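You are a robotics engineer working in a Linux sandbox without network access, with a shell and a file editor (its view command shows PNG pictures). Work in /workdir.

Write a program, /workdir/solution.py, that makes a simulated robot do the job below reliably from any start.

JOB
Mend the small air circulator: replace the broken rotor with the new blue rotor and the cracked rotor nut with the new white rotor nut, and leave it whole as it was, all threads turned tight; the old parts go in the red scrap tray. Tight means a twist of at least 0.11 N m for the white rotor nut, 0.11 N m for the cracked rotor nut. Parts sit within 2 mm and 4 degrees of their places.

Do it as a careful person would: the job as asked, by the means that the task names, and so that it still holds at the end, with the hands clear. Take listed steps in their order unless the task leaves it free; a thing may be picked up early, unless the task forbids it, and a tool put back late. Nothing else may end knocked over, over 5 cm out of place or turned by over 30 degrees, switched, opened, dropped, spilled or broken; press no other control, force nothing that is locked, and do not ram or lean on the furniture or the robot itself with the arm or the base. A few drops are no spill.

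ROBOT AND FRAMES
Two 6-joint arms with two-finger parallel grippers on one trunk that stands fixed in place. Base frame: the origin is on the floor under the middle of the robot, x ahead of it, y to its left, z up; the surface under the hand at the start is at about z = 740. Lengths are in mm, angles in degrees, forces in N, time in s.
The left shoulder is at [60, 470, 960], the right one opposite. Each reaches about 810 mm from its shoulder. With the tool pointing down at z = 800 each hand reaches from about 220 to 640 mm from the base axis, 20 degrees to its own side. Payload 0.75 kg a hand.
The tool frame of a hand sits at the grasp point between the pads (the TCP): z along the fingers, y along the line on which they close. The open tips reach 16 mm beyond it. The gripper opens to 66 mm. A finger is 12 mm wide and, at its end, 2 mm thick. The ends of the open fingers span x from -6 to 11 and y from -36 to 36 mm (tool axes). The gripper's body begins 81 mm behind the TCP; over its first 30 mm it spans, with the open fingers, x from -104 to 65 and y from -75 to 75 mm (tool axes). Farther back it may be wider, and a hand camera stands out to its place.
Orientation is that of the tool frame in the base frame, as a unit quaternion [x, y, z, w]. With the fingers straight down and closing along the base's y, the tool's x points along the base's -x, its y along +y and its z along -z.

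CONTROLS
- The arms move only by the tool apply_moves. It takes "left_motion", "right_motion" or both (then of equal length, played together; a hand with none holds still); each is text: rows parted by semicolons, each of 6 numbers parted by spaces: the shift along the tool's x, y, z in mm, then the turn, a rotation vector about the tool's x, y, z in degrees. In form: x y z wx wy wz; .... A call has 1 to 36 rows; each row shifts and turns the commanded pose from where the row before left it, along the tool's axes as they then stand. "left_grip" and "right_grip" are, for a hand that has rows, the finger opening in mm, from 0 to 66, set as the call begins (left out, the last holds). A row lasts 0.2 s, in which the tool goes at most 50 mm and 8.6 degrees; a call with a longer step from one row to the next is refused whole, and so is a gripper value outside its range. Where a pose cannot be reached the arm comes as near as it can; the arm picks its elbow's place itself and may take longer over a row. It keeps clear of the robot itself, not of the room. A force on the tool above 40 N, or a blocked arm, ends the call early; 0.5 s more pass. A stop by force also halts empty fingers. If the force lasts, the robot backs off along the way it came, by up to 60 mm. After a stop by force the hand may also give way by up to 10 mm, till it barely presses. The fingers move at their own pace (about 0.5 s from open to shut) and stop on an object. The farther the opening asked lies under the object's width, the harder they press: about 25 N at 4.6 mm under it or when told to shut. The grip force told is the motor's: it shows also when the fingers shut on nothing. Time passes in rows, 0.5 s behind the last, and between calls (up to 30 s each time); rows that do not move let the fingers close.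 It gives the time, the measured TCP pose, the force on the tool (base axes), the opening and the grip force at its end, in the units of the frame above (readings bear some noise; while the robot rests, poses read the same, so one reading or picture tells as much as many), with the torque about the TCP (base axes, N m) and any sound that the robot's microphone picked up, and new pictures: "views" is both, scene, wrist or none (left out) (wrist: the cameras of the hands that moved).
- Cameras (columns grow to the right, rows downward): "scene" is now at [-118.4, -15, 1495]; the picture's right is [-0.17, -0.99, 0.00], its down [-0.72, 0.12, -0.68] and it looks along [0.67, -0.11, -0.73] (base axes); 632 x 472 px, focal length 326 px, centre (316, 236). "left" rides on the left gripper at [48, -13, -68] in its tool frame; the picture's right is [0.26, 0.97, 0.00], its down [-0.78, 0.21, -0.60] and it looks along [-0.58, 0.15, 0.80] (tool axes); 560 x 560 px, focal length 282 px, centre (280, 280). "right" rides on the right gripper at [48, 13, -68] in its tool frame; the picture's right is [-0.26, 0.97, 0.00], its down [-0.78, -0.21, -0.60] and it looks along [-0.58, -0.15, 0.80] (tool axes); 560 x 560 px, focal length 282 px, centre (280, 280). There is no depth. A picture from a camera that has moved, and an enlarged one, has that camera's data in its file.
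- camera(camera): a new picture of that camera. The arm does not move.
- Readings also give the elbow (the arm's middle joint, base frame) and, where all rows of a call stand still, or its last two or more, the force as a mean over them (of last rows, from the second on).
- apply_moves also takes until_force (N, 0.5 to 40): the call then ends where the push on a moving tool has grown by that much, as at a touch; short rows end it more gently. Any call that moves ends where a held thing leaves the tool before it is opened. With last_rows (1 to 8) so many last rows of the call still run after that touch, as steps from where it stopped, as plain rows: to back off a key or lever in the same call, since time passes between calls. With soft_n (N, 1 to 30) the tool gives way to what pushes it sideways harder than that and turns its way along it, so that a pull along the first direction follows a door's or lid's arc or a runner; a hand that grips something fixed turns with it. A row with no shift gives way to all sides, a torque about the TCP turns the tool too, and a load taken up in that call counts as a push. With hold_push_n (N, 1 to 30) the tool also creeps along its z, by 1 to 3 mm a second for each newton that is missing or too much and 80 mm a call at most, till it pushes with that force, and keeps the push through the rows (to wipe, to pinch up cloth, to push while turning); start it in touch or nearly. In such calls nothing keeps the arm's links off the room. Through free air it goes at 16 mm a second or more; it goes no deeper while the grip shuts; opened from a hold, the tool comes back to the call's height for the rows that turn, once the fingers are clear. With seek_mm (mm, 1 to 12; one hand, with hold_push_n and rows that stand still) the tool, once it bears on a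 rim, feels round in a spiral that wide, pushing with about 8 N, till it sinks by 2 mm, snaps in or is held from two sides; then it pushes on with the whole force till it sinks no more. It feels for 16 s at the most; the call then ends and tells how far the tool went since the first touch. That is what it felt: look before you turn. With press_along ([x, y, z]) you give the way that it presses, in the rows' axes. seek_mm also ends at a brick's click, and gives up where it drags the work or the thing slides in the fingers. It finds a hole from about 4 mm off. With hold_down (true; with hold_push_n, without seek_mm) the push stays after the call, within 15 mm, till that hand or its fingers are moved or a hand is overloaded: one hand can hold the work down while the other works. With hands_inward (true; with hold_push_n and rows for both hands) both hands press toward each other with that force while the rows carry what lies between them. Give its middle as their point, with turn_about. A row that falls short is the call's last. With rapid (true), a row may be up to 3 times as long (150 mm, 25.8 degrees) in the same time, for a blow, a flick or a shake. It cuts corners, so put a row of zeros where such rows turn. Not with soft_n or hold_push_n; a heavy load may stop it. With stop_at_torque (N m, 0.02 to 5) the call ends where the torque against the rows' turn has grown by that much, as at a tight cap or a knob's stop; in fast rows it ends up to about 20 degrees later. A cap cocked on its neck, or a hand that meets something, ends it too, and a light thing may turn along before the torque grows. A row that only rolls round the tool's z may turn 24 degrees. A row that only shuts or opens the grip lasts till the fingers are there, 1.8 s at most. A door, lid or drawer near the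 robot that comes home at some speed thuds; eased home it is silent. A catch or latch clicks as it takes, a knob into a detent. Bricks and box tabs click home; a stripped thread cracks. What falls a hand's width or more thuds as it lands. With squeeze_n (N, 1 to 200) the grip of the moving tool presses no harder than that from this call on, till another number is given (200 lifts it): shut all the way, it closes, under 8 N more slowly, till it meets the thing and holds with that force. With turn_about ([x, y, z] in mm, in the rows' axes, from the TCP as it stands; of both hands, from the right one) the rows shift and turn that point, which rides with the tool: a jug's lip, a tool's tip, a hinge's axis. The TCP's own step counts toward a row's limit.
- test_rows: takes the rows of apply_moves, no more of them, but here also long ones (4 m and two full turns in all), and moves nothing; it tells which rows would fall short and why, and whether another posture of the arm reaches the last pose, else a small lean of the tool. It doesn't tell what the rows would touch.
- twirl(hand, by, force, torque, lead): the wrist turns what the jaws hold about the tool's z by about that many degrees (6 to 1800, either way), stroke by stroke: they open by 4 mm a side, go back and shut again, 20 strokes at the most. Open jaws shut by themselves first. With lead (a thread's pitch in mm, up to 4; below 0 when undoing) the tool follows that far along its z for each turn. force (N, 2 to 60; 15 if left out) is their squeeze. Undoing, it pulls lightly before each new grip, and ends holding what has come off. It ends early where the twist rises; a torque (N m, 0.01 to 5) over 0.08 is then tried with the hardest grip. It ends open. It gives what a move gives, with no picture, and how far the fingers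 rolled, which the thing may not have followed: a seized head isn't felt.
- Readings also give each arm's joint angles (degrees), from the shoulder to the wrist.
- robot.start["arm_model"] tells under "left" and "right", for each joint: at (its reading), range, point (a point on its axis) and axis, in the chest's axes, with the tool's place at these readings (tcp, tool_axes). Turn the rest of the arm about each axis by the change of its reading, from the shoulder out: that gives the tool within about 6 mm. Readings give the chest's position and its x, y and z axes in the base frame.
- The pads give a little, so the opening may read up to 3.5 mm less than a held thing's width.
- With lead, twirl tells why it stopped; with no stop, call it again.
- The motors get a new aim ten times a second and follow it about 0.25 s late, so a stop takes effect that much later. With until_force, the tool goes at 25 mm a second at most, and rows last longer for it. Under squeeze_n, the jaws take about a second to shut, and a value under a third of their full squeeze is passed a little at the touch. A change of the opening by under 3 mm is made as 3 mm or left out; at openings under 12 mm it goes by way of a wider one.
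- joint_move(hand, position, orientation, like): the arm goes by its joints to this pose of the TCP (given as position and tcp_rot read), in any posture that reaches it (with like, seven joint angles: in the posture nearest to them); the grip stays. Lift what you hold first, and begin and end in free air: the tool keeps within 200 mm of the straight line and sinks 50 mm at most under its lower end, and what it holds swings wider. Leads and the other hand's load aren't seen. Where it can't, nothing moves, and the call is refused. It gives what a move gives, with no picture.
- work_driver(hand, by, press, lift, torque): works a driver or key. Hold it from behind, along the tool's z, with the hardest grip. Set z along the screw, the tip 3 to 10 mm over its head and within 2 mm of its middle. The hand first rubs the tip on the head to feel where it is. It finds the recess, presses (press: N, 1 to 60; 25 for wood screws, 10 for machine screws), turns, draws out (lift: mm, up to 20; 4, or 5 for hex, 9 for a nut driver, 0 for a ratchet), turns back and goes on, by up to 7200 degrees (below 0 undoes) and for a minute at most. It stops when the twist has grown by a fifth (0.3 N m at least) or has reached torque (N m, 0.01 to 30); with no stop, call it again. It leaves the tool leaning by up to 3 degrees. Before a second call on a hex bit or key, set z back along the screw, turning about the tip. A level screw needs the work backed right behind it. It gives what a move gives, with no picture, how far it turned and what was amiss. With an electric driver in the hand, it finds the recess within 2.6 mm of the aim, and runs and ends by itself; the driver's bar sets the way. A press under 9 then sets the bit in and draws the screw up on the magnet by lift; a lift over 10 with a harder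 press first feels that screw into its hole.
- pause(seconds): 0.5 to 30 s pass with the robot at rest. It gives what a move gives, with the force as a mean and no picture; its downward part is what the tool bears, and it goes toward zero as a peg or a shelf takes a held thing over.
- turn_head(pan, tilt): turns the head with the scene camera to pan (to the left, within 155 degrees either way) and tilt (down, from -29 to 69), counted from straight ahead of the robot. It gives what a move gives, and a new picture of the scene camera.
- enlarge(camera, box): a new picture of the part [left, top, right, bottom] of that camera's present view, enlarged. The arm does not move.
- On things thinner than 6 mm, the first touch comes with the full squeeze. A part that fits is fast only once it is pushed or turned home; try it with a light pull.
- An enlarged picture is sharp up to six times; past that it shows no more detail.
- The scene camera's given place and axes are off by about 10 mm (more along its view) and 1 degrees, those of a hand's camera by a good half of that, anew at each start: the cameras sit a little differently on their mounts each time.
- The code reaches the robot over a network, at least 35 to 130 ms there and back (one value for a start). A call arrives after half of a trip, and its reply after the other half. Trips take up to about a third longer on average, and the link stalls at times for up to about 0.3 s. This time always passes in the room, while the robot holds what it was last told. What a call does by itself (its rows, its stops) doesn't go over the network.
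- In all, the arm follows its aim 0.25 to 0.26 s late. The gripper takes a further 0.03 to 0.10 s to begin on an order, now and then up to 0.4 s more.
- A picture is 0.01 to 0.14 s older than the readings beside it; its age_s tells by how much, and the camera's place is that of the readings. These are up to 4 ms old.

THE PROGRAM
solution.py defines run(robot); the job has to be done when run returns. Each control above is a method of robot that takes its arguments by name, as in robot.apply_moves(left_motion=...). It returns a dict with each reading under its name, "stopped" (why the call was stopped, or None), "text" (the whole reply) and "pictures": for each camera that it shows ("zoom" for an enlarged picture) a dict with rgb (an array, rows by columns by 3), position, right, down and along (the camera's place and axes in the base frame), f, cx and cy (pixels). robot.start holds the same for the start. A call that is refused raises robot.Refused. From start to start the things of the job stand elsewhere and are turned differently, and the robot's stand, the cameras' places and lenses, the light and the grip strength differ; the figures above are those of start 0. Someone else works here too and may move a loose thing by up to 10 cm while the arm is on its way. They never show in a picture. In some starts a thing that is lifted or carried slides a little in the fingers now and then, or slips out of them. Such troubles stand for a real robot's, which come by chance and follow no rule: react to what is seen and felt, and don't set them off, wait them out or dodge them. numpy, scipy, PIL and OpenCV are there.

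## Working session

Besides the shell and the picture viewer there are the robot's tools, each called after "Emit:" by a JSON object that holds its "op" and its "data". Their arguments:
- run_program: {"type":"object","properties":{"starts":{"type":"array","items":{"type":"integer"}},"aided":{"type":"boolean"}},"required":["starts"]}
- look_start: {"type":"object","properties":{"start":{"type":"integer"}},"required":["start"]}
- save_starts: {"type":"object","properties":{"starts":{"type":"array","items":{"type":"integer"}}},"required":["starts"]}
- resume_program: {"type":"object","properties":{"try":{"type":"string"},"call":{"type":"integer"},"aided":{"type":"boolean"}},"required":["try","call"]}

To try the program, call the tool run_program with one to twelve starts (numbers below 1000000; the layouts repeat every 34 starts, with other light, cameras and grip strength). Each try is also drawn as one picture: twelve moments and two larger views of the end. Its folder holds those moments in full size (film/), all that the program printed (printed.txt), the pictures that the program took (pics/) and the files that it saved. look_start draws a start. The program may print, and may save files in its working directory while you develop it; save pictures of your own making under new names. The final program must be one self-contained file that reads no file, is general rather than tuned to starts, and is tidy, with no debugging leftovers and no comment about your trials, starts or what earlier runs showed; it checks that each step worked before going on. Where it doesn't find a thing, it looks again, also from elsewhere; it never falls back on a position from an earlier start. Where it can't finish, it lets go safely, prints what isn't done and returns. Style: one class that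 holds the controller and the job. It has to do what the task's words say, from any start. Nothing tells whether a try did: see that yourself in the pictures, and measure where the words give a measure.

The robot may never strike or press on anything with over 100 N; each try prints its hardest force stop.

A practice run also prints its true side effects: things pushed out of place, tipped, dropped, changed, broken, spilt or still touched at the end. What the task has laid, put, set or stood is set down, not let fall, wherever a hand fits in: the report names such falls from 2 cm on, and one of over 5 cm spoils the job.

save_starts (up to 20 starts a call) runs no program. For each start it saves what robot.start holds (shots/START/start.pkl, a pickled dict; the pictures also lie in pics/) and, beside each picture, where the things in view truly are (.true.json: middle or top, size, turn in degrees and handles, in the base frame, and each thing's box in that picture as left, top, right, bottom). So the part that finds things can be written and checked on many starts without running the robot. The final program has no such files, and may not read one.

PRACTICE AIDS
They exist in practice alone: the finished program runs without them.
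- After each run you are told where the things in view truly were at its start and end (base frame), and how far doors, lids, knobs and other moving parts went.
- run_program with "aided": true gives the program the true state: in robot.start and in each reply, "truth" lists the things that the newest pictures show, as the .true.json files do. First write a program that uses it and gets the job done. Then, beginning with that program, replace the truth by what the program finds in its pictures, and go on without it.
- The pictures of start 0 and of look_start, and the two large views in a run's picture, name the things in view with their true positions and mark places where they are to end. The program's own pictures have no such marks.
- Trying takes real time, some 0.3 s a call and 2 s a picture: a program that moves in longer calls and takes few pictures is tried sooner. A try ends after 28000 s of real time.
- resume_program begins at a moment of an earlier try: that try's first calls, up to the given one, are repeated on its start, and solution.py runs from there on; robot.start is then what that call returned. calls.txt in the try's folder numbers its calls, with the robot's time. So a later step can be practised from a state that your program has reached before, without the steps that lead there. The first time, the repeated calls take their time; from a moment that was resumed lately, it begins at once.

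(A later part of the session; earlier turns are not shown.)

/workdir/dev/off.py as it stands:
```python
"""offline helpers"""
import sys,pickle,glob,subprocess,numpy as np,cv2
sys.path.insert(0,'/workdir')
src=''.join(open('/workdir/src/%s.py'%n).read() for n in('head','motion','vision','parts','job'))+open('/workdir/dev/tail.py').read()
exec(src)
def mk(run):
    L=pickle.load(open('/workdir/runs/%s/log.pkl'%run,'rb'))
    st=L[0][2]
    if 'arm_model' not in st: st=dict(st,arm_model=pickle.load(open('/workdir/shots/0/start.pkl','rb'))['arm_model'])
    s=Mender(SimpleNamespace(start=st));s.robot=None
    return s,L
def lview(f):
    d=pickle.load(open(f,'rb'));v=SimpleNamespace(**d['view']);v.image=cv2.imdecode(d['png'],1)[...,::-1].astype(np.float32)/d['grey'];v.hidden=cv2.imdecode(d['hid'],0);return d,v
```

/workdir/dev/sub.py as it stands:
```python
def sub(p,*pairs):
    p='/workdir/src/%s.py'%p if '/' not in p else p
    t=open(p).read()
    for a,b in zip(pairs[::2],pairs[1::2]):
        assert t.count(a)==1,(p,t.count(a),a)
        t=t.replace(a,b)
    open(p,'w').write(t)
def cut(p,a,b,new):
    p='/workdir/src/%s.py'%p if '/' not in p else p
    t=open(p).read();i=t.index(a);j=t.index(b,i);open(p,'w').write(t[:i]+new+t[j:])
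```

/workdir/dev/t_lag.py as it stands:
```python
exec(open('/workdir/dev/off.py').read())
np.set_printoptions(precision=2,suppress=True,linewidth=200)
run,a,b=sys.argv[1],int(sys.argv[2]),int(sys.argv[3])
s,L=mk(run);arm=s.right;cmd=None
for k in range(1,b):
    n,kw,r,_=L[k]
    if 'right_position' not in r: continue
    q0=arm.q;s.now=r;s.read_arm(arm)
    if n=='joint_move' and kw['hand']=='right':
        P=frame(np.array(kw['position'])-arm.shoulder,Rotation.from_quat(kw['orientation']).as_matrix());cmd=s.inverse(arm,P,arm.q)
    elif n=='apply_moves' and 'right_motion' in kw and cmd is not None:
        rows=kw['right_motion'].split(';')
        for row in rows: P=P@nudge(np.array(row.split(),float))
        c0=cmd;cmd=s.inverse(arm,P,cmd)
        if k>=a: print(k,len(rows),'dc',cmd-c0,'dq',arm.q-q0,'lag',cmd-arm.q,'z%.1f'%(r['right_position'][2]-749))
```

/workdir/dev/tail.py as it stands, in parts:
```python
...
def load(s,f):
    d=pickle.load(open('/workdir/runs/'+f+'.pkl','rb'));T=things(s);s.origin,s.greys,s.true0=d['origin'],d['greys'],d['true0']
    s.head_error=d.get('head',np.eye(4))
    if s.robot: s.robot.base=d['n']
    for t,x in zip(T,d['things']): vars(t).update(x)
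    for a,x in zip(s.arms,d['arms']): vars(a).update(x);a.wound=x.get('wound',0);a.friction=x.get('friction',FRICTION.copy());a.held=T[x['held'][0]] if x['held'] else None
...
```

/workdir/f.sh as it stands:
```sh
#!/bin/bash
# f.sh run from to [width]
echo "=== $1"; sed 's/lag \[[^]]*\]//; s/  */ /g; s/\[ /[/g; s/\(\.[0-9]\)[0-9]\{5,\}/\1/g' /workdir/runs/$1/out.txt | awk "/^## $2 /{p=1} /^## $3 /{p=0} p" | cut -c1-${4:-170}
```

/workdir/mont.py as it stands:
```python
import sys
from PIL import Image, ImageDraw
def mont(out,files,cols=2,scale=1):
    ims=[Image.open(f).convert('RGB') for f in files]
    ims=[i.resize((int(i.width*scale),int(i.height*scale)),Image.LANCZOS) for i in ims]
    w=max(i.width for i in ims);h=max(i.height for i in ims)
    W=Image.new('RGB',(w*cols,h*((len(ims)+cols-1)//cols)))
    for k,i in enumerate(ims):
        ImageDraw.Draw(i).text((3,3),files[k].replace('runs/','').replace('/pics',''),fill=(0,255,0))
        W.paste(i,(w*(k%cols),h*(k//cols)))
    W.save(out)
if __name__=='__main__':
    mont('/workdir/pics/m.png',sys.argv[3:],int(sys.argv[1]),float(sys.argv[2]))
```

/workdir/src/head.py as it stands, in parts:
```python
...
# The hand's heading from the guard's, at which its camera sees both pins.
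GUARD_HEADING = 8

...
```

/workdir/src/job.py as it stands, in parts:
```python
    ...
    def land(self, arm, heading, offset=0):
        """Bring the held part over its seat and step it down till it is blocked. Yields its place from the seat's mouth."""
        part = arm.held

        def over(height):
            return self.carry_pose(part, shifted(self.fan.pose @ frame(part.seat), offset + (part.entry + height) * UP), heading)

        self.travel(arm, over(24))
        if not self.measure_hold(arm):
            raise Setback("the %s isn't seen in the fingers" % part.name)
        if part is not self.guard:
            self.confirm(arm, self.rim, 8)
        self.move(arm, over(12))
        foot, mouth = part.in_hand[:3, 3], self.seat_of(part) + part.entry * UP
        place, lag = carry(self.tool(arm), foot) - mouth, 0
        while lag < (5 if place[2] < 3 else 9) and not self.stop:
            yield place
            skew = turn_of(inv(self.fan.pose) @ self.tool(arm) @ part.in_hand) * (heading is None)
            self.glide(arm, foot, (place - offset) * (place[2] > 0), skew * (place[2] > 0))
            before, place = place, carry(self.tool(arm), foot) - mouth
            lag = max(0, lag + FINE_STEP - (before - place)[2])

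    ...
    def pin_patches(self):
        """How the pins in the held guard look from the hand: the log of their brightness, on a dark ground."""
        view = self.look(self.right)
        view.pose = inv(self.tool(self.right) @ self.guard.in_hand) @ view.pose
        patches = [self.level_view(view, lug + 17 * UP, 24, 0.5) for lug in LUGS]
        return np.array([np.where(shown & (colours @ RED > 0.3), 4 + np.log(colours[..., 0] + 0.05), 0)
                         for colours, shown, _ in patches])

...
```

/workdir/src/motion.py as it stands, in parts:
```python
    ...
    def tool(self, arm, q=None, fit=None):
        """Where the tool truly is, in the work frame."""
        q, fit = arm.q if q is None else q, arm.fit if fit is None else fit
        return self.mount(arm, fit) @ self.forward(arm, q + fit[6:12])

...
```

Emit:
{"op": "run_program", "data": {"starts": [17,20,26,9], "aided": true}}

```text
start 17: the program ran to its end; ended at 990 s after 734 calls; force stops 0; side effects: none; picture: runs/073_start17/film.png
truly, at the start (base frame, mm): blue rotor middle [570.0, -11.0, 763.0], turned -90.0 degrees; front guard middle [520.0, -185.0, 864.0], turned -90.0 degrees; white rotor nut middle [387.0, -115.0, 758.0], turned 53.0 degrees; guard pin middle [520.0, -93.0, 854.0], turned -90.0 degrees; guard pin middle [520.0, -277.0, 854.0], turned -90.0 degrees; broken rotor middle [513.0, -188.0, 835.0], turned -90.0 degrees; cracked rotor nut middle [520.0, -185.0, 858.0], turned -90.0 degrees; red scrap tray top [500.0, 169.0, 753.0], turned -90.0 degrees; small fan body middle [520.0, -185.0, 804.0], turned -90.0 degrees; red scrap tray middle [500.0, 169.0, 760.0], turned -90.0 degrees; fan parts board middle [500.0, -120.0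, 750.0], turned -90.0 degrees; small air circulator leaflet middle [823.0, -193.0, 873.0], turned -98.0 degrees
truly, at the end (base frame, mm): blue rotor middle [570.0, -11.0, 763.0], turned -90.0 degrees; front guard middle [520.0, -184.0, 864.0], turned -90.0 degrees; white rotor nut middle [387.0, -115.0, 758.0], turned 53.0 degrees; guard pin middle [520.0, -277.0, 854.0], turned -79.0 degrees; broken rotor middle [513.0, -188.0, 835.0], turned -90.0 degrees; red scrap tray top [500.0, 169.0, 753.0], turned -90.0 degrees; small fan body middle [520.0, -185.0, 804.0], turned -90.0 degrees; red scrap tray middle [500.0, 169.0, 760.0], turned -90.0 degrees

start 20: the program ran to its end; ended at 890 s after 659 calls; force stops 0; side effects: none; picture: runs/073_start20/film.png
truly, at the start (base frame, mm): blue rotor middle [499.0, 98.0, 763.0], turned -90.0 degrees; front guard middle [470.0, -85.0, 864.0], turned -90.0 degrees; white rotor nut middle [335.0, -107.0, 758.0], turned -148.0 degrees; guard pin middle [470.0, 7.0, 854.0], turned -90.0 degrees; guard pin middle [470.0, -177.0, 854.0], turned -90.0 degrees; broken rotor middle [463.0, -88.0, 835.0], turned -90.0 degrees; red scrap tray top [450.0, 269.0, 753.0], turned -90.0 degrees; small fan body middle [470.0, -85.0, 804.0], turned -90.0 degrees; fan parts board middle [450.0, -20.0, 750.0], turned -90.0 degrees; red scrap tray middle [450.0, 269.0, 760.0], turned -90.0 degrees
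truly, at the end (base frame, mm): blue rotor middle [499.0, 98.0, 763.0], turned -90.0 degrees; front guard middle [470.0, -85.0, 864.0], turned -89.0 degrees; white rotor nut middle [335.0, -107.0, 758.0], turned -148.0 degrees; guard pin middle [469.0, 7.0, 854.0], turned -123.0 degrees; guard pin middle [472.0, -177.0, 854.0], turned -103.0 degrees; broken rotor middle [463.0, -88.0, 835.0], turned -89.0 degrees; red scrap tray top [450.0, 269.0, 753.0], turned -90.0 degrees; red scrap tray middle [450.0, 269.0, 760.0], turned -90.0 degrees

start 26: the program ran to its end; ended at 735 s after 548 calls; force stops 0; side effects: none; picture: runs/073_start26/film.png
truly, at the start (base frame, mm): blue rotor middle [520.0, 139.0, 763.0], turned -90.0 degrees; front guard middle [470.0, -35.0, 864.0], turned -90.0 degrees; white rotor nut middle [490.0, -213.0, 758.0], turned -116.0 degrees; guard pin middle [470.0, 57.0, 854.0], turned -90.0 degrees; guard pin middle [470.0, -127.0, 854.0], turned -90.0 degrees; broken rotor middle [463.0, -38.0, 835.0], turned -90.0 degrees; cracked rotor nut middle [470.0, -35.0, 858.0], turned -90.0 degrees; red scrap tray top [450.0, 319.0, 753.0], turned -90.0 degrees; small fan body middle [470.0, -35.0, 804.0], turned -90.0 degrees; fan parts board middle [450.0, 30.0, 750.0], turned -90.0 degrees; red scrap tray middle [450.0, 319.0, 760.0], turned -90.0 degrees
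truly, at the end (base frame, mm): blue rotor middle [520.0, 139.0, 763.0], turned -90.0 degrees; front guard middle [463.0, -423.0, 762.0], turned -94.0 degrees; white rotor nut middle [490.0, -213.0, 758.0], turned -116.0 degrees; guard pin middle [85.0, -356.0, 68.0], turned 91.0 degrees; guard pin middle [305.0, -432.0, 747.0], turned -63.0 degrees; broken rotor middle [462.0, -38.0, 835.0], turned -90.0 degrees; cracked rotor nut middle [470.0, -35.0, 858.0], turned -90.0 degrees; red scrap tray top [450.0, 319.0, 753.0], turned -90.0 degrees; red scrap tray middle [450.0, 319.0, 760.0], turned -90.0 degrees; small fan body middle [470.0, -35.0, 804.0], turned -90.0 degrees

start 9: the program ran to its end; ended at 689 s after 506 calls; force stops 0; side effects: none; picture: runs/073_start9/film.png
truly, at the start (base frame, mm): blue rotor middle [470.0, -11.0, 763.0], turned -90.0 degrees; front guard middle [420.0, -185.0, 864.0], turned -90.0 degrees; white rotor nut middle [427.0, -346.0, 758.0], turned 66.0 degrees; guard pin middle [420.0, -93.0, 854.0], turned -90.0 degrees; guard pin middle [420.0, -277.0, 854.0], turned -90.0 degrees; broken rotor middle [413.0, -188.0, 835.0], turned -90.0 degrees; red scrap tray top [400.0, 169.0, 753.0], turned -90.0 degrees; small fan body middle [420.0, -185.0, 804.0], turned -90.0 degrees; fan parts board middle [400.0, -120.0, 750.0], turned -90.0 degrees; red scrap tray middle [400.0, 169.0, 760.0], turned -90.0 degrees; small air circulator leaflet middle [708.0, -196.0, 873.0], turned -97.0 degrees
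truly, at the end (base frame, mm): blue rotor middle [470.0, -11.0, 763.0], turned -90.0 degrees; front guard middle [419.0, -185.0, 864.0], turned -91.0 degrees; white rotor nut middle [427.0, -346.0, 758.0], turned 66.0 degrees; guard pin middle [421.0, -93.0, 854.0], turned -89.0 degrees; guard pin middle [419.0, -277.0, 854.0], turned -79.0 degrees; broken rotor middle [412.0, -188.0, 835.0], turned -91.0 degrees; red scrap tray top [400.0, 169.0, 753.0], turned -90.0 degrees; small fan body middle [420.0, -185.0, 804.0], turned -91.0 degrees; red scrap tray middle [400.0, 169.0, 760.0], turned -90.0 degrees; fan parts board middle [400.0, -120.0, 750.0], turned -90.0 degrees
```

```bash
cd /workdir && for d in runs/073_*; do echo == $d; grep -E ' land |TRIAL|SETBACK|While|Error|Setback' $d/out.txt | sed 's/  */ /g; s/\[ /[/g; s/, /,/g; s/ land guard//; s/<[^>]*> </</' | cut -c1-230; done
```

```text
== runs/073_start17
 142 n19 z0 8 at [-0.6 -0.1 -0. -0.2] end [-0.3 -0.4 -2.3 -0.2] F-0 <[2 6] A[386 281] z[2. 2.] T[(-1,2),(-2,1)]>
 168 n19 z0 12 at [0.2 0.5 0.2 0.3] end [0.4 0.4 -3.7 0.4] F3 <[12 9] A[392 282] z[3.6 3.8] T[(-3,1),(-4,1)]>
TRIAL 176[(-6,0),(-6,0)] e[7.5 7. ]
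 196 n14 z0 13 at [0.8 0.1 2.6 0.3] end [0.8 0.1 2.6 0.3] F0
 224 n22 z0 11 at [0.4 0.4 0.1 0.2] end [0.8 0.5 -3.5 0.5] F2 <[13 16] A[384 284] z[3.8 3.3] T[(-4,0),(-3,0)]>
TRIAL 229[(-6,0),(-6,0)] e[7.2 7.2]
 274 n16 z0 9 at [1. 0.3 3.3 0. ] end [0.7 0.4 3.3 0.2] F1
 301 n21 z0 11 at [-0. -0.1 0.7 0. ] end [-0. -0.2 -3.5 0. ] F1 <[5 16] A[386 207] z[3.8 3.3] T[(-4,0),(-3,0)]>
TRIAL 308[(-6,0),(-6,0)] e[7.2 7.3]
 331 n17 z0 15 at [-0.2 0.2 2.2 0. ] end [-0.1 0.2 2.2 0. ] F2
 356 n19 z0 7 at [0.4 -0.4 0.2 -0.3] end [0. -0.1 -4.6 -0.3] F2 <[12 13] A[380 221] z[4.9 4.3] T[(-5,1),(-4,1)]>
TRIAL 364[(-6,0),(-6,0)] e[7. 7.8]
 410 n20 z0 12 at [0.2 2. 0.5 -0.1] end [-0.4 -0.2 -3.5 -0.4] F1 <[8 3] A[380 266] z[3.6 3.3] T[(-4,0),(-3,0)]>
TRIAL 417[(-6,0),(-6,0)] e[7.2 7.4]
 438 n15 z0 9 at [-0.9 -0. 1.3 0. ] end [-1.6 0. 1.3 0.1] F-3
 459 n16 z0 14 at [1. 0.6 0.4 0.2] end [1.6 0.3 -0.4 0.2] F2
 476 n12 z0 13 at [-1.1 0.3 2.8 0.3] end [2.4 -0. 3.1 -0.3] F0
 498 n17 z0 10 at [0.5 0.8 1.9 0.2] end [0.5 0.8 1.9 0.2] F0
 518 n15 z0 12 at [-0.1 -0.5 -0.2 0.1] end [-0.6 -0.5 -3.3 -0.3] F2 <[14 5] A[377 246] z[3.4 3.1] T[(-4,0),(-3,0)]>
TRIAL 525[(-6,0),(-6,0)] e[7.4 7.5]
 566 n14 z0 6 at [0.4 0.4 3.7 0. ] end [0.4 0.4 3.7 0. ] F1
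 587 n16 z0 14 at [0.8 0.6 7.1 -0.1] end [-0.3 0.7 7.3 -0. ] F-0
 615 n22 z0 11 at [-0.6 0.8 0.3 0.4] end [0.2 0.5 -3.1 0.4] F1 <[7 3] A[381 241] z[3. 3.1] T[(-3,0),(-3,0)]>
TRIAL 621[(-6,0),(-6,0)] e[7. 7.]
 643 n17 z0 11 at [-1.2 0.1 6.9 -0.2] end [-0.5 0.6 7.2 -0.2] F1
 674 n25 z0 15 at [0.3 0.1 1.1 -0.2] end [0.8 0. -3.3 0. ] F1 <[7 3] A[388 255] z[3.1 3.5] T[(-3,1),(-3,1)]>
TRIAL 682[(-6,0),(-6,0)] e[7.4 8. ]
== runs/073_start20
 167 n17 z0 7 at [1.4 0. 1.6 0.2] end [-0.6 0. -2. -0.3] F-1 <[11 31] A[357 123] z[1.9 2.3] T[(-2,1),(-2,0)]>
 188 n16 z0 11 at [-0. 0.5 -0.2 0.3] end [-0. 1.8 -0.5 0.4] F0
 209 n16 z0 11 at [-0.8 0.5 1.6 0.1] end [-0.3 0.5 1.7 0.1] F-1
 233 n17 z0 11 at [-1. 0.3 -0. 0.2] end [-0.9 -0.1 -2.5 0.4] F-1 <[1 15] A[356 92] z[3.2 2.7] T[(-3,1),(-3,1)]>
 260 n21 z0 14 at [-1.7 0.2 -0.3 0. ] end [0.5 0.4 -5.3 0.1] F0 <[15 16] A[368 100] z[5.3 5.2] T[(-5,0),(-6,0)]>
TRIAL 268[(-6,0),(-6,0)] e[5.4 7. ]
 290 n17 z0 17 at [-0.5 0.8 2.3 0.1] end [-0.1 0.5 2.4 -0.1] F-2
 311 n15 z0 13 at [1.2 0.5 0.6 -0.1] end [-0.1 0.4 -4.4 -0.1] F2 <[1 9] A[362 92] z[4.1 4.7] T[(-4,0),(-4,0)]>
TRIAL 318[(-6,0),(-6,0)] e[6.3 7.6]
 359 n14 z0 9 at [0.2 0.3 1.5 0.3] end [-0.5 -0.6 -3.9 -0.1] F1 <[12 22] A[347 79] z[3.4 4.5] T[(-3,0),(-5,0)]>
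TRIAL 367[(-5,1),(-5,1)] e[5.2 6.8]
 390 n18 z0 12 at [-0.2 0.3 2.6 0.2] end [-0.2 0.3 2.6 0.2] F-1
 419 n22 z0 14 at [0.3 0. 2.1 -0.2] end [0.3 0. -4. -0.1] F1 <[7 19] A[363 101] z[4.1 4. ] T[(-5,0),(-4,0)]>
TRIAL 425[(-5,0),(-5,0)] e[4.5 5.5]
 472 n19 z0 12 at [0.1 -0.5 0.6 0.2] end [0.4 0.5 -5.1 0.2] F1 <[10 16] A[366 57] z[5.1 5.2] T[(-4,0),(-5,0)]>
TRIAL 478[(-5,0),(-5,0)] e[5.5 6.1]
 502 n18 z0 8 at [0.9 -0. 0.8 -0.2] end [0.4 0.5 -5.2 -0.2] F0 <[0 5] A[365 50] z[5.2 5.1] T[(-5,0),(-5,0)]>
TRIAL 511[(-4,0),(-5,0)] e[4.3 5.1]
 557 n19 z0 16 at [0.8 0.6 1.7 -0.2] end [0.1 -0. -3.3 -0.1] F2 <[4 6] A[369 81] z[3. 3.6] T[(-3,1),(-4,1)]>
TRIAL 564[(-6,0),(-6,0)] e[7.1 7.1]
 580 n11 z0 5 at [-0.2 -0.1 0.2 0.3] end [-0.9 -0.3 -3.4 -0.2] F-0 <[14 38] A[361 90] z[3.5 3.2] T[(-4,0),(-3,0)]>
 601 n15 z0 13 at [0.9 -0.2 0.2 0.1] end [0.1 -0.1 -4. 0.1] F2 <[3 8] A[375 74] z[4. 4.] T[(-3,0),(-4,0)]>
TRIAL 606[(-4,1),(-6,0)] e[5.2 6.4]
== runs/073_start26
 144 n19 z0 11 at [-0.3 0. 0.2 0.1] end [0.5 0.2 -3.1 0.3] F0 <[5 9] A[305 124] z[3.3 2.9] T[(-3,0),(-2,0)]>
TRIAL 151[(-3,0),(-3,0)] e[3. 3.5]
 175 n19 z0 12 at [0.6 -0.1 0.9 0.2] end [-0.9 0. -2.9 0.4] F0 <[10 38] A[273 125] z[3.4 2.5] T[(-4,1),(-2,1)]>
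 196 n16 z0 15 at [0.8 0.1 0.7 0.4] end [0.8 -0.4 0.7 -0.2] F5
 218 n17 z0 9 at [-0.7 -0.4 0.4 0.2] end [-0.2 -0.7 0.5 -0.4] F0
 239 n16 z0 9 at [-1.7 0.5 1.2 0. ] end [-0.5 0.6 1.6 0.1] F0
 258 n14 z0 13 at [-0.1 -0.1 -0.9 0.4] end [-0.2 0.1 -3.2 0.2] F3 <[3 7] A[230 74] z[3.1 3.4] T[(-3,0),(-3,0)]>
TRIAL 266[(-6,0),(-6,0)] e[7.5 6.9]
 310 n15 z0 9 at [-0.8 -0. 1.2 0. ] end [0.3 -0. 1.4 0.1] F-0
 336 n20 z0 12 at [0.9 0.1 0.5 0.2] end [-2. -0.9 -1.6 0. ] F-1 <[16 23] A[237 91] z[1.3 1.8] T[(0,7),(0,10)]>
 355 n14 z0 10 at [2.3 1.2 0.9 -0.1] end [1.2 -0. -1.7 -0.2] F0 <[26 37] A[274 82] z[1.8 1.6] T[(0,8),(0,14)]>
 385 n24 z0 16 at [-0.1 -0.2 0.5 -0.1] end [-0.7 0.5 -4.9 0.2] F-0 <[4 10] A[243 86] z[4.9 4.9] T[(-5,0),(-5,0)]>
TRIAL 394[(-6,0),(-6,0)] e[7.9 6.6]
 423 n23 z0 17 at [0.9 0.5 1.2 0. ] end [-0.1 0.2 -3.9 0.3] F2 <[8 12] A[259 81] z[4.2 3.5] T[(-3,0),(-3,0)]>
TRIAL 431[(-6,0),(-6,0)] e[6.8 6. ]
 471 n14 z0 6 at [-0.3 0.7 0.2 0.5] end [-0.4 0.3 -2.8 -0.3] F-0 <[4 3] A[281 90] z[2.8 2.8] T[(-3,0),(-2,0)]>
TRIAL 480[(-6,0),(-6,0)] e[6.8 7. ]
 513 n27 z0 18 at [-1.3 -0.7 -0.9 -0. ] end [0.3 -0.4 -1.1 0.2] F1
 537 n19 z0 11 at [-0.5 0.5 -0.8 0. ] end [-0.1 0.2 -3.1 0.1] F0 <[4 12] A[315 84] z[3.2 3. ] T[(-2,0),(-3,0)]>
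TRIAL 545[(-6,0),(-6,0)] e[8.1 7.2]
 raise Setback("the %s slipped out of the fingers" % part.name)
<run_path>.Setback: the guard slipped out of the fingers
== runs/073_start9
 143 n18 z0 12 at [0.1 -1. 0.5 0.3] end [-0.1 -0.3 -3.6 0.5] F1 <[5 0] A[370 0] z[3.4 3.8] T[(-3,0),(-4,0)]>
TRIAL 149[(-6,0),(-6,0)] e[7.4 7.2]
 179 n22 z0 13 at [0.1 0.1 0.1 -0.1] end [-0.2 -0.3 -5.3 0.3] F1 <[2 0] A[378 0] z[5.6 5. ] T[(-5,0),(-5,0)]>
TRIAL 184[(-6,0),(-6,0)] e[7.5 6.9]
 230 n19 z0 13 at [-0.5 -0.4 0.3 0.1] end [-0.1 0.3 -3.3 0.4] F1 <[0 0] A[364 0] z[3. 3.5] T[(-2,0),(-3,0)]>
TRIAL 237[(-6,0),(-6,0)] e[7.3 7.3]
 265 n21 z0 12 at [-0.4 0.5 0.3 0.2] end [0.1 0.4 -4.2 0.2] F2 <[7 0] A[365 0] z[4.5 3.8] T[(-4,0),(-4,0)]>
TRIAL 271[(-6,0),(-6,0)] e[7.3 7.1]
 322 n22 z0 11 at [-0.2 0.1 0.4 -0.2] end [0.1 -0. -4.4 -0.1] F2 <[3 0] A[362 0] z[4.2 4.7] T[(-4,0),(-5,0)]>
TRIAL 328[(-6,0),(-6,0)] e[6.4 6.8]
 356 n22 z0 14 at [-0.1 0.4 -0. 0.2] end [0.1 0.1 -3.3 0.3] F1 <[3 0] A[363 0] z[3.8 2.9] T[(-3,1),(-3,1)]>
TRIAL 364[(-6,0),(-6,0)] e[7.2 6.7]
 414 n23 z0 13 at [-0.3 -0.5 0.6 -0.2] end [0. -0.3 -4.2 0.5] F1 <[2 0] A[382 0] z[4.3 4.1] T[(-4,0),(-1,0)]>
TRIAL 421[(-6,0),(-6,0)] e[6.9 7.1]
 452 n24 z0 14 at [0.4 0.1 0.3 -0. ] end [0.4 0.3 -4.9 0.2] F1 <[11 0] A[384 0] z[5.5 4.3] T[(-4,0),(-4,0)]>
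TRIAL 458[(-6,0),(-6,0)] e[8.2 6.7]
```

```bash
cd /workdir && python3 mont.py 2 1 $(for k in 9 20 26 17; do ls runs/073_start$k/o_*held_guard.jpg | sed -n 3p; done)
```

```text
(no output)
```

View /workdir/pics/m.png

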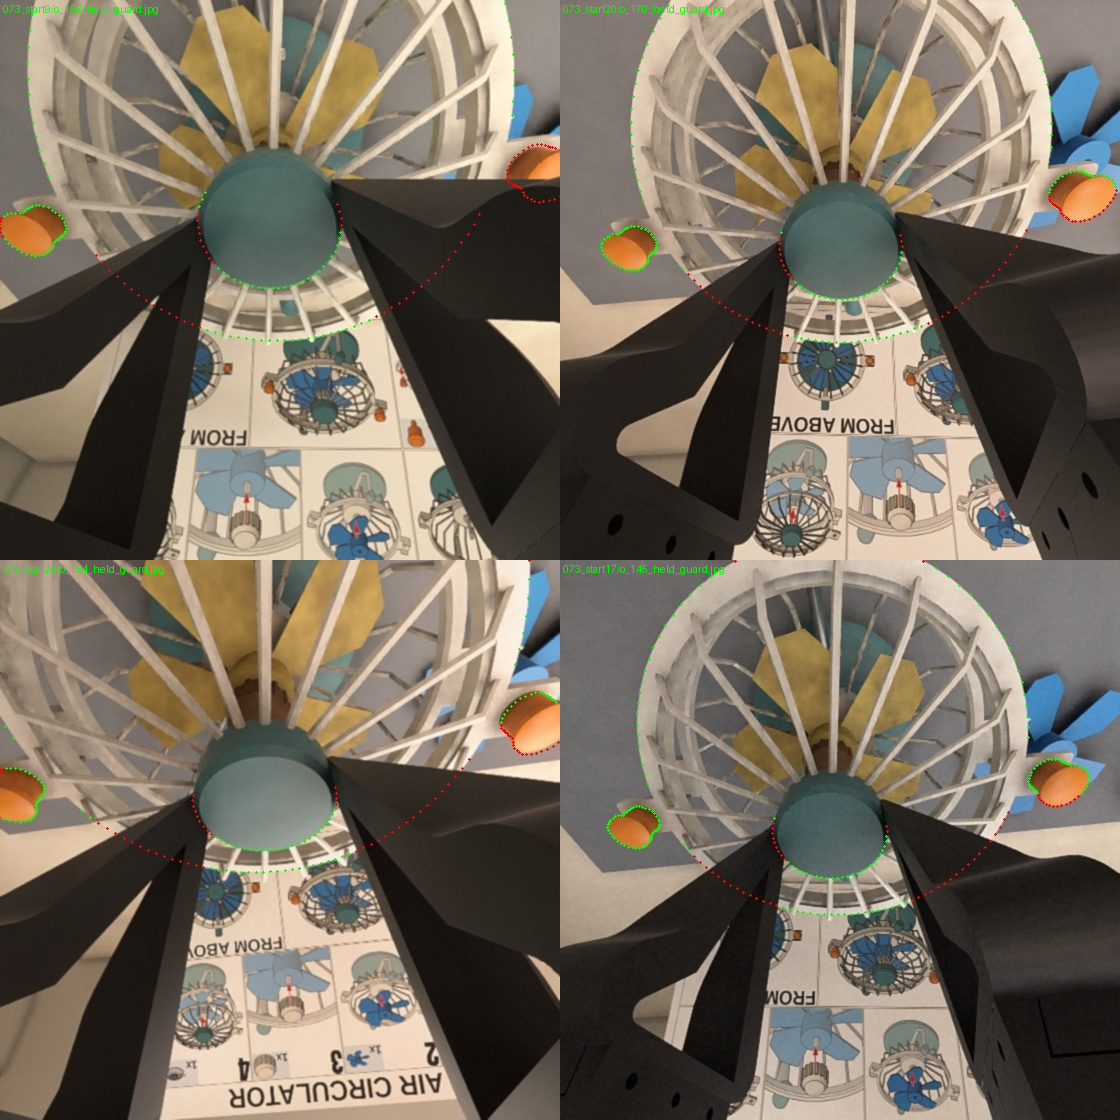

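```bash
cd /workdir && python3 - <<'E'
exec(open('/workdir/dev/sub.py').read())
sub('head','GUARD_HEADING = 8','GUARD_HEADING = 4')
sub('job','''        while lag < (5 if place[2] < 3 else 9) and not self.stop:
''','''        while lag < (4 if self.now[arm.name + "_wrist_force"][2] > 3.5 else 11) and not self.stop:
''','''        view.pose = inv(self.tool(self.right) @ self.guard.in_hand) @ view.pose
''','''        view.pose, view.hidden = inv(self.tool(self.right) @ self.guard.in_hand) @ view.pose, 0 * view.hidden
''')
E
./f.sh 062_start30 6 9 200 | cut -c1-200 | head -50; tail -32 runs/073_start20/out.txt | sed 's/  */ /g' | cut -c1-220
```

```text
=== 062_start30
## 6 fitting the guard
 987 loc fan's rim h92 s0.83 o0 [-6.4 1.9 0.1] y50.0 t0.1 T [-6, 2, 0] y50 t0
 987 loc fan h135 s0.92 o0 [-6.5 1.9 0.2] y50.0 t0.0 T [-6, 2, 0] y50 t0
 987 approach right guard hd -0 lean 10 roll 0
 991 loc guard h102 s0.76 o0 [-17.7 -420.9 -8.8] y-0.0 t0.2 T [-18, -420, -9] y0 t0
 shut 997 pt [-17.1 -422.6 30.4] F [-2. -0.2 -0.4] Mz 0.05 gap 40.3
 1002 hold guard h139 s0.85 o0 d [-0.2 0.2 -0.1] [0.3 0.1 0.7] [-5. 3.3 115.4] y50.5 t0.2 T [-5, 3, 115] y51 t0
 settle [1. 0.5 4.4] 7 [0.1 -0.5 -0. ] [-0.2 0.3 0.1] fr [30 55 55 10 9 25]
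 1012 lower [-6.2 2.4 104. ] to 99.7/3: 103.3/0.3 100.1/-0.4 [-7.3 0.8]
 1016 lower [-7.3 0.8 100.1] to 94.5/3: 98.7/-1.4 98.6/-0.5 96.9/0.8 94.3/1.0 [-7. 0.9]
 1021 lower [-6.1 1. 93.7] to 92.0/4: 93.8/2.1 93.8/2.9 93.8/4.7 93.8/5.6 [-6. 1.]
 1028 loc fan's rim h90 s0.85 o0 [-5.5 1.7 -0.1] y50.0 t0.1 T [-6, 2, 0] y50 t0
 1028 loc fan h92 s0.88 o3 [-6.5 1.5 0.8] y50.1 t0.4 T [-6, 2, 0] y50 t0
 1029 loc guard h117 s0.87 o3 [-5.8 1.8 94.2] y50.3 t0.5 T [-5, 2, 94] y50 t0
== dump s07 call 1029 t 1463.0
## 7 pressing the guard pins home
 1033 loc fan h56 s0.97 o1 [-6.1 2.1 -0.5] y49.9 t0.2 T [-6, 2, 0] y50 t0
 1034 loc guard pin h40 s1.00 o0 [-77. 61.3 93.4] y49.9 t0.0 T [-77, 61, 94] y-10 t0
 1047 lower [-76.5 61.7 121.5] to 114.2/8: 119.9/1.1 119.9/-0.3 119.5/1.7 119.3/4.1 119.3/5.3 119.2/7.9 119.2/10.5 [-75.8 62.3]
 SOUND 1051 snap
 1053 lower [-75.8 62.3 119.2] to 114.2/16: 119.1/5.9 119.2/8.1 119.1/10.3 118.2/14.0 118.2/16.1 118.2/19.5 [-75.3 62.7]
 1060 loc fan h35 s1.00 o1 [-5.6 1.3 -0.2] y51.1 t0.1 T [-6, 2, 0] y50 t0
 1061 loc guard pin h49 s0.77 o0 [65.5 -56.8 93.2] y51.1 t0.0 T [65, -57, 94] y-6 t0
 1066 lower [65.7 -57.2 123.2] to 113.1/8: 121.5/1.1 121.2/4.7 120.7/9.7 [65.9 -57.4]
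 SOUND 1068 snap
 1071 lower [65.9 -57.4 120.7] to 113.1/16: 120.7/7.0 119.9/6.8 119.7/11.2 119.9/14.6 119.8/17.8 [65.6 -58. ]
 1073 approach right guard hd 29 lean 4 roll 27
 1077 loc fan's rim h93 s0.88 o0 [-5.8 1.7 0.2] y51.1 t0.1 T [-6, 2, 0] y50 t0
 1078 loc guard h121 s0.89 o2 [-5.8 1.9 93.6] y50.2 t0.4 T [-6, 1, 94] y50 t0
 shut 1081 pt [-6.7 3.9 132.4] F [-0.1 -1.2 0.6] Mz 0.07 gap 40.3
 tw 1082 -50 p0.0 [9.5 -11.3 39.5] Mz 0.38 j6 0.89 
 1088 loc fan's rim h98 s0.89 o0 [5.9 -7.4 -0.2] y24.0 t0.0 T [6, -8, 0] y2 t0
 1091 loc fan's rim h89 s0.88 o0 [6.3 -7.3 -0. ] y3.0 t0.1 T [6, -8, 0] y2 t0
 1091 loc fan h96 s0.95 o3 [6.4 -8. -0.1] y1.8 t0.5 T [6, -8, 0] y2 t0
== dump s08 call 1091 t 1540.5
## 8 checking the work
 1095 loc fan's rim h90 s0.87 o0 [5.8 -7.3 -0.1] y1.8 t0.0 T [6, -8, 0] y2 t0
 1095 loc fan h101 s0.99 o3 [6. -7.9 -0.3] y2.0 t0.5 T [6, -8, 0] y2 t0
 1096 loc guard h118 s0.87 o2 [5.6 -7.7 93.1] y2.1 t0.3 T [6, -8, 94] y2 t0
 1099 loc scrap tray h80 s1.00 o4 [-20.1 350.7 1.7] y-0.6 t1.6 T [-20, 354, 0] y0 t0
 tint cracked rotor nut 0.57 [-94.1 348.7 14.3] T [-96, 351, 4] y181 t0
 tint broken rotor 0.45 [7.9 322.7 21.3] T [8, 343, 4] y87 t0
== dump s09 call 1099 t 1550.7
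real time 2327 cpu 26
TRIAL 478[(-5, 0), (-5, 0)] e[5.5 6.1]
 481 hold guard h145 s0.97 o0 d [-0.1 -0.1 0.1] [-0.1 0.2 -0.1] [ -0.4 -0. 122.8] y0.8 t0.4 T [-1, 0, 122] y1 t0
 502 land guard n18 z0 8 at [ 0.9 -0. 0.8 -0.2] end [ 0.4 0.5 -5.2 -0.2] F0 <[2 3] A[365 50] z[2.2 2.6] T[(-2, 0), (-3, 0)]> <[0 5] A[365 50] z[5.2 5.1] T[(-5, 0), (-5, 0)]>
 509 lower [ 0.6 1.1 95.8] to 92.0/3: 95.4/-0.3 94.5/-1.4 93.9/-0.7 93.8/3.3 93.7/3.8 93.7/3.9 93.7/5.2 [0.6 1.6]
TRIAL 511[(-4, 0), (-5, 0)] e[4.3 5.1]
 516 hold guard h128 s0.88 o0 d [ 0. -0.1 0.5] [-0. 0.2 0.1] [ -21. -420.1 21.3] y-0.3 t0.3 T [-21, -421, 21] y0 t0
 523 loc fan's rim h94 s0.82 o0 [ 0.5 0.7 -0. ] y1.0 t0.0 T [1, 0, 0] y1 t0
 523 loc fan h140 s0.93 o0 [0.5 0.7 0. ] y0.9 t0.0 T [1, 0, 0] y1 t0
 523 approach right guard hd 8 lean 0 roll 0
 527 loc guard h151 s0.97 o1 [ -21.3 -417.5 -9.2] y0.5 t0.3 T [-21, -418, -9] y1 t0
 shut 530 pt [ -21.7 -418. 28.5] lag [-0. 0. 0. -0. -0.1 0. ] F [-0.6 -1.1 0.1] Mz -0.07 gap 40.3
 535 hold guard h141 s0.96 o0 d [-0.4 0.1 -0.4] [-0.5 0.1 -0.1] [ 0.7 2. 122.2] y1.5 t0.6 T [0, 1, 122] y1 t0
 557 land guard n19 z0 16 at [ 0.8 0.6 1.7 -0.2] end [ 0.1 -0. -3.3 -0.1] F2 <[4 8] A[369 81] z[1.6 1.9] T[(-1, 0), (-2, 0)]> <[4 6] A[369 81] z[3. 3.6] T[(-3, 1), (-4, 1)]>
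 562 lower [ 0.6 0.8 97.7] to 92.0/3: 96.9/1.4 96.1/1.6 94.2/1.4 94.1/2.3 93.9/5.1 [0.9 1.7]
TRIAL 564[(-6, 0), (-6, 0)] e[7.1 7.1]
 567 hold guard h128 s0.88 o0 d [0.3 0.1 0.3] [ 0.3 0.1 -0.1] [ 0.3 1.2 126.1] y0.4 t0.5 T [0, 1, 126] y0 t0
 580 land guard n11 z0 5 at [-0.2 -0.1 0.2 0.3] end [-0.9 -0.3 -3.4 -0.2] F-0 <[14 38] A[361 90] z[3.5 3.2] T[(-4, 0), (-3, 0)]>
 583 hold guard h116 s0.79 o1 d [-0.6 0. -0.2] [-0.3 0.1 0.3] [ -2.7 5.3 126.8] y1.6 t0.7 T [-3, 5, 126] y1 t0
 601 land guard n15 z0 13 at [ 0.9 -0.2 0.2 0.1] end [ 0.1 -0.1 -4. 0.1] F2 <[ 3 11] A[375 74] z[2.4 2.5] T[(-2, 0), (-3, 0)]> <[3 8] A[375 74] z[4. 4.] T[(-3, 0), (-4, 0)]>
 604 lower [ 0.7 0.8 97. ] to 92.0/3: 97.0/-0.3 94.8/-1.8 94.8/1.3 [0.4 0.1]
TRIAL 606[(-4, 1), (-6, 0)] e[5.2 6.4]
 612 loc fan's rim h105 s0.96 o0 [ 0.2 -0.1 -0.2] y0.9 t0.0 T [0, 0, 0] y1 t0
 612 loc fan h86 s0.83 o1 [ 0.1 -0.3 -0. ] y1.0 t0.3 T [0, 0, 0] y1 t0
 616 loc fan h34 s0.79 o1 [0.2 0.6 0.6] y0.6 t0.1 T [0, 0, 0] y1 t0
 617 loc guard pin h47 s0.71 o1 [-0.7 92.4 93.6] y0.6 t0.0 T [-1, 92, 94] y-33 t0
 SOUND 633 snap
 634 lower [ -4.4 95.4 124.8] to 113.2/8: 125.4/1.4 123.6/1.9 121.5/0.8 120.9/2.4 118.0/2.6 117.8/2.7 117.5/4.5 117.4/7.5 117.0/7.0 115.9/8.1 115.8/12.4 [-8.3 97.5]
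 641 loc fan h37 s1.00 o0 [-0.1 -0. -0.1] y1.4 t0.0 T [0, 0, 0] y1 t0
 642 loc guard pin h38 s1.00 o1 [ 1.6 -91.8 93.8] y1.4 t0.1 T [2, -92, 94] y-10 t0
 SOUND 653 snap
 654 lower [ 1.4 -92.1 124.9] to 113.9/8: 124.8/0.3 123.2/1.5 122.5/1.8 118.6/1.2 118.4/3.6 118.3/6.1 118.3/8.4 117.2/10.5 117.1/14.2 [ 1.3 -92. ]
real time 1347 cpu 15
```

```bash
cd /workdir && python3 dev/t_lag.py 073_start20 613 636 | cut -c1-170 | sed 's/  */ /g'; python3 - <<'E'
import pickle
L=pickle.load(open('/workdir/runs/073_start20/log.pkl','rb'))
print(L[622][2]['right_joint angles'])
E
```

```text
614 9 dc [ 12.02 1.58 -1.16 -13.5 -15.56 -0.44] dq [ 11.15 2. -2.02 -12.72 -14.93 -0.1 ] lag [ 0.44 -0.96 -0.25 -0.57 -0.45 0.02] z182.9
615 7 dc [-1.02 0.12 7.1 -0.38 -5.55 1.88] dq [-0.29 0.3 7.78 -0.69 -6.31 1.8 ] lag [-0.29 -1.14 -0.93 -0.25 0.31 0.1 ] z137.8
618 1 dc [-0. 0. -0. 0. 0. -0.] dq [-0. 0.01 -0.01 -0. 0.08 -0. ] lag [-0.29 -1.15 -0.91 -0.25 0.23 0.1 ] z137.7
619 3 dc [-0.1 -1.2 0.36 -0. -1.71 0. ] dq [-0.01 -0.36 0.17 -0.1 -1.65 -0. ] lag [-0.38 -1.99 -0.72 -0.15 0.17 0.1 ] z142.1
620 3 dc [-0.05 0.44 -0. 0. 0.26 -0. ] dq [-0.1 -0.04 0.11 -0. 0.63 0. ] lag [-0.32 -1.51 -0.83 -0.14 -0.2 0.1 ] z141.3
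621 3 dc [ 0.53 0. -0.33 0. -0.46 -0. ] dq [ 0.02 -0.01 -0.11 0. -0.61 -0. ] lag [ 0.19 -1.5 -1.05 -0.15 -0.05 0.1 ] z142.7
622 3 dc [-0. 0.64 -0. 0. 0.24 -0. ] dq [-0.02 -0. 0.01 -0.01 0.11 0. ] lag [ 0.21 -0.85 -1.06 -0.14 0.08 0.1 ] z142.6
623 3 dc [ 0.56 0.05 -0. 0. 0. -0. ] dq [ 0.5 0.04 -0. -0.1 0.08 0.1 ] lag [ 0.27 -0.83 -1.06 -0.04 0. 0. ] z142.2
624 3 dc [-0.23 0.12 0. 0. -0. -0. ] dq [ 0.02 0.01 -0.07 0.01 -0.27 0. ] lag [ 0.02 -0.72 -0.99 -0.05 0.27 0. ] z142.8
625 3 dc [-0. 0.3 0.22 0.61 0.22 -0. ] dq [-0.02 0.02 0.16 0.49 0.21 0. ] lag [ 0.04 -0.44 -0.94 0.07 0.28 0. ] z141.1
626 3 dc [-0.54 0.08 0.29 0.57 -0.24 0. ] dq [-0.12 0.14 0.01 0.52 0.19 -0. ] lag [-0.37 -0.49 -0.66 0.12 -0.15 0. ] z139.0
627 3 dc [-0.17 0.15 -0.01 0.48 -0.14 -0. ] dq [-0.24 0.03 0.01 0.69 -0.31 -0. ] lag [-0.3 -0.37 -0.68 -0.09 0.02 0. ] z138.5
628 3 dc [-0.22 0.19 0.12 0.95 0.04 -0. ] dq [-0.15 0.17 0.08 0.91 -0.11 -0.1 ] lag [-0.37 -0.35 -0.64 -0.06 0.17 0.1 ] z135.7
629 3 dc [-0.3 0.1 -0.06 0.72 -0.3 0. ] dq [-0.12 -0. -0. 0.39 -0. -0. ] lag [-0.54 -0.25 -0.7 0.27 -0.12 0.1 ] z135.5
630 3 dc [-0.13 0.22 0.15 0.3 0.1 -0. ] dq [-0.15 0.01 0.02 0.51 -0.28 0. ] lag [-0.52 -0.03 -0.57 0.05 0.26 0.1 ] z135.3
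631 3 dc [-0.17 0.21 0.15 1.16 0.08 -0. ] dq [-0.24 -0.03 -0.01 0.89 0.01 0. ] lag [-0.44 0.21 -0.42 0.32 0.33 0.1 ] z135.3
632 3 dc [-0.29 0.21 0.16 1.08 0.11 -0. ] dq [-0.29 0.21 -0.5 1.1 0.6 -0. ] lag [-0.43 0.2 0.24 0.3 -0.15 0.09] z135.0
633 3 dc [-0.35 0.43 -0.25 1.16 0.51 -0. ] dq [-0.43 0.02 0.11 1.19 -0.3 -0.1 ] lag [-0.35 0.62 -0.12 0.26 0.66 0.19] z134.0
634 3 dc [-0.39 0.12 0.07 1.07 -0.11 -0. ] dq [-0.24 0. -0.03 0.79 -0.03 -0. ] lag [-0.49 0.74 -0.02 0.54 0.58 0.19] z133.9
635 3 dc [ 0.54 -2.19 -0.95 -0.54 -0.57 0.01] dq [-0.05 -0.03 -0.32 0.21 0.39 -0. ] lag [ 0.09 -1.42 -0.65 -0.21 -0.38 0.2 ] z135.8
[53.4, 50.3, 0.0, 44.9, -12.2, 67.9, 44.7]
```

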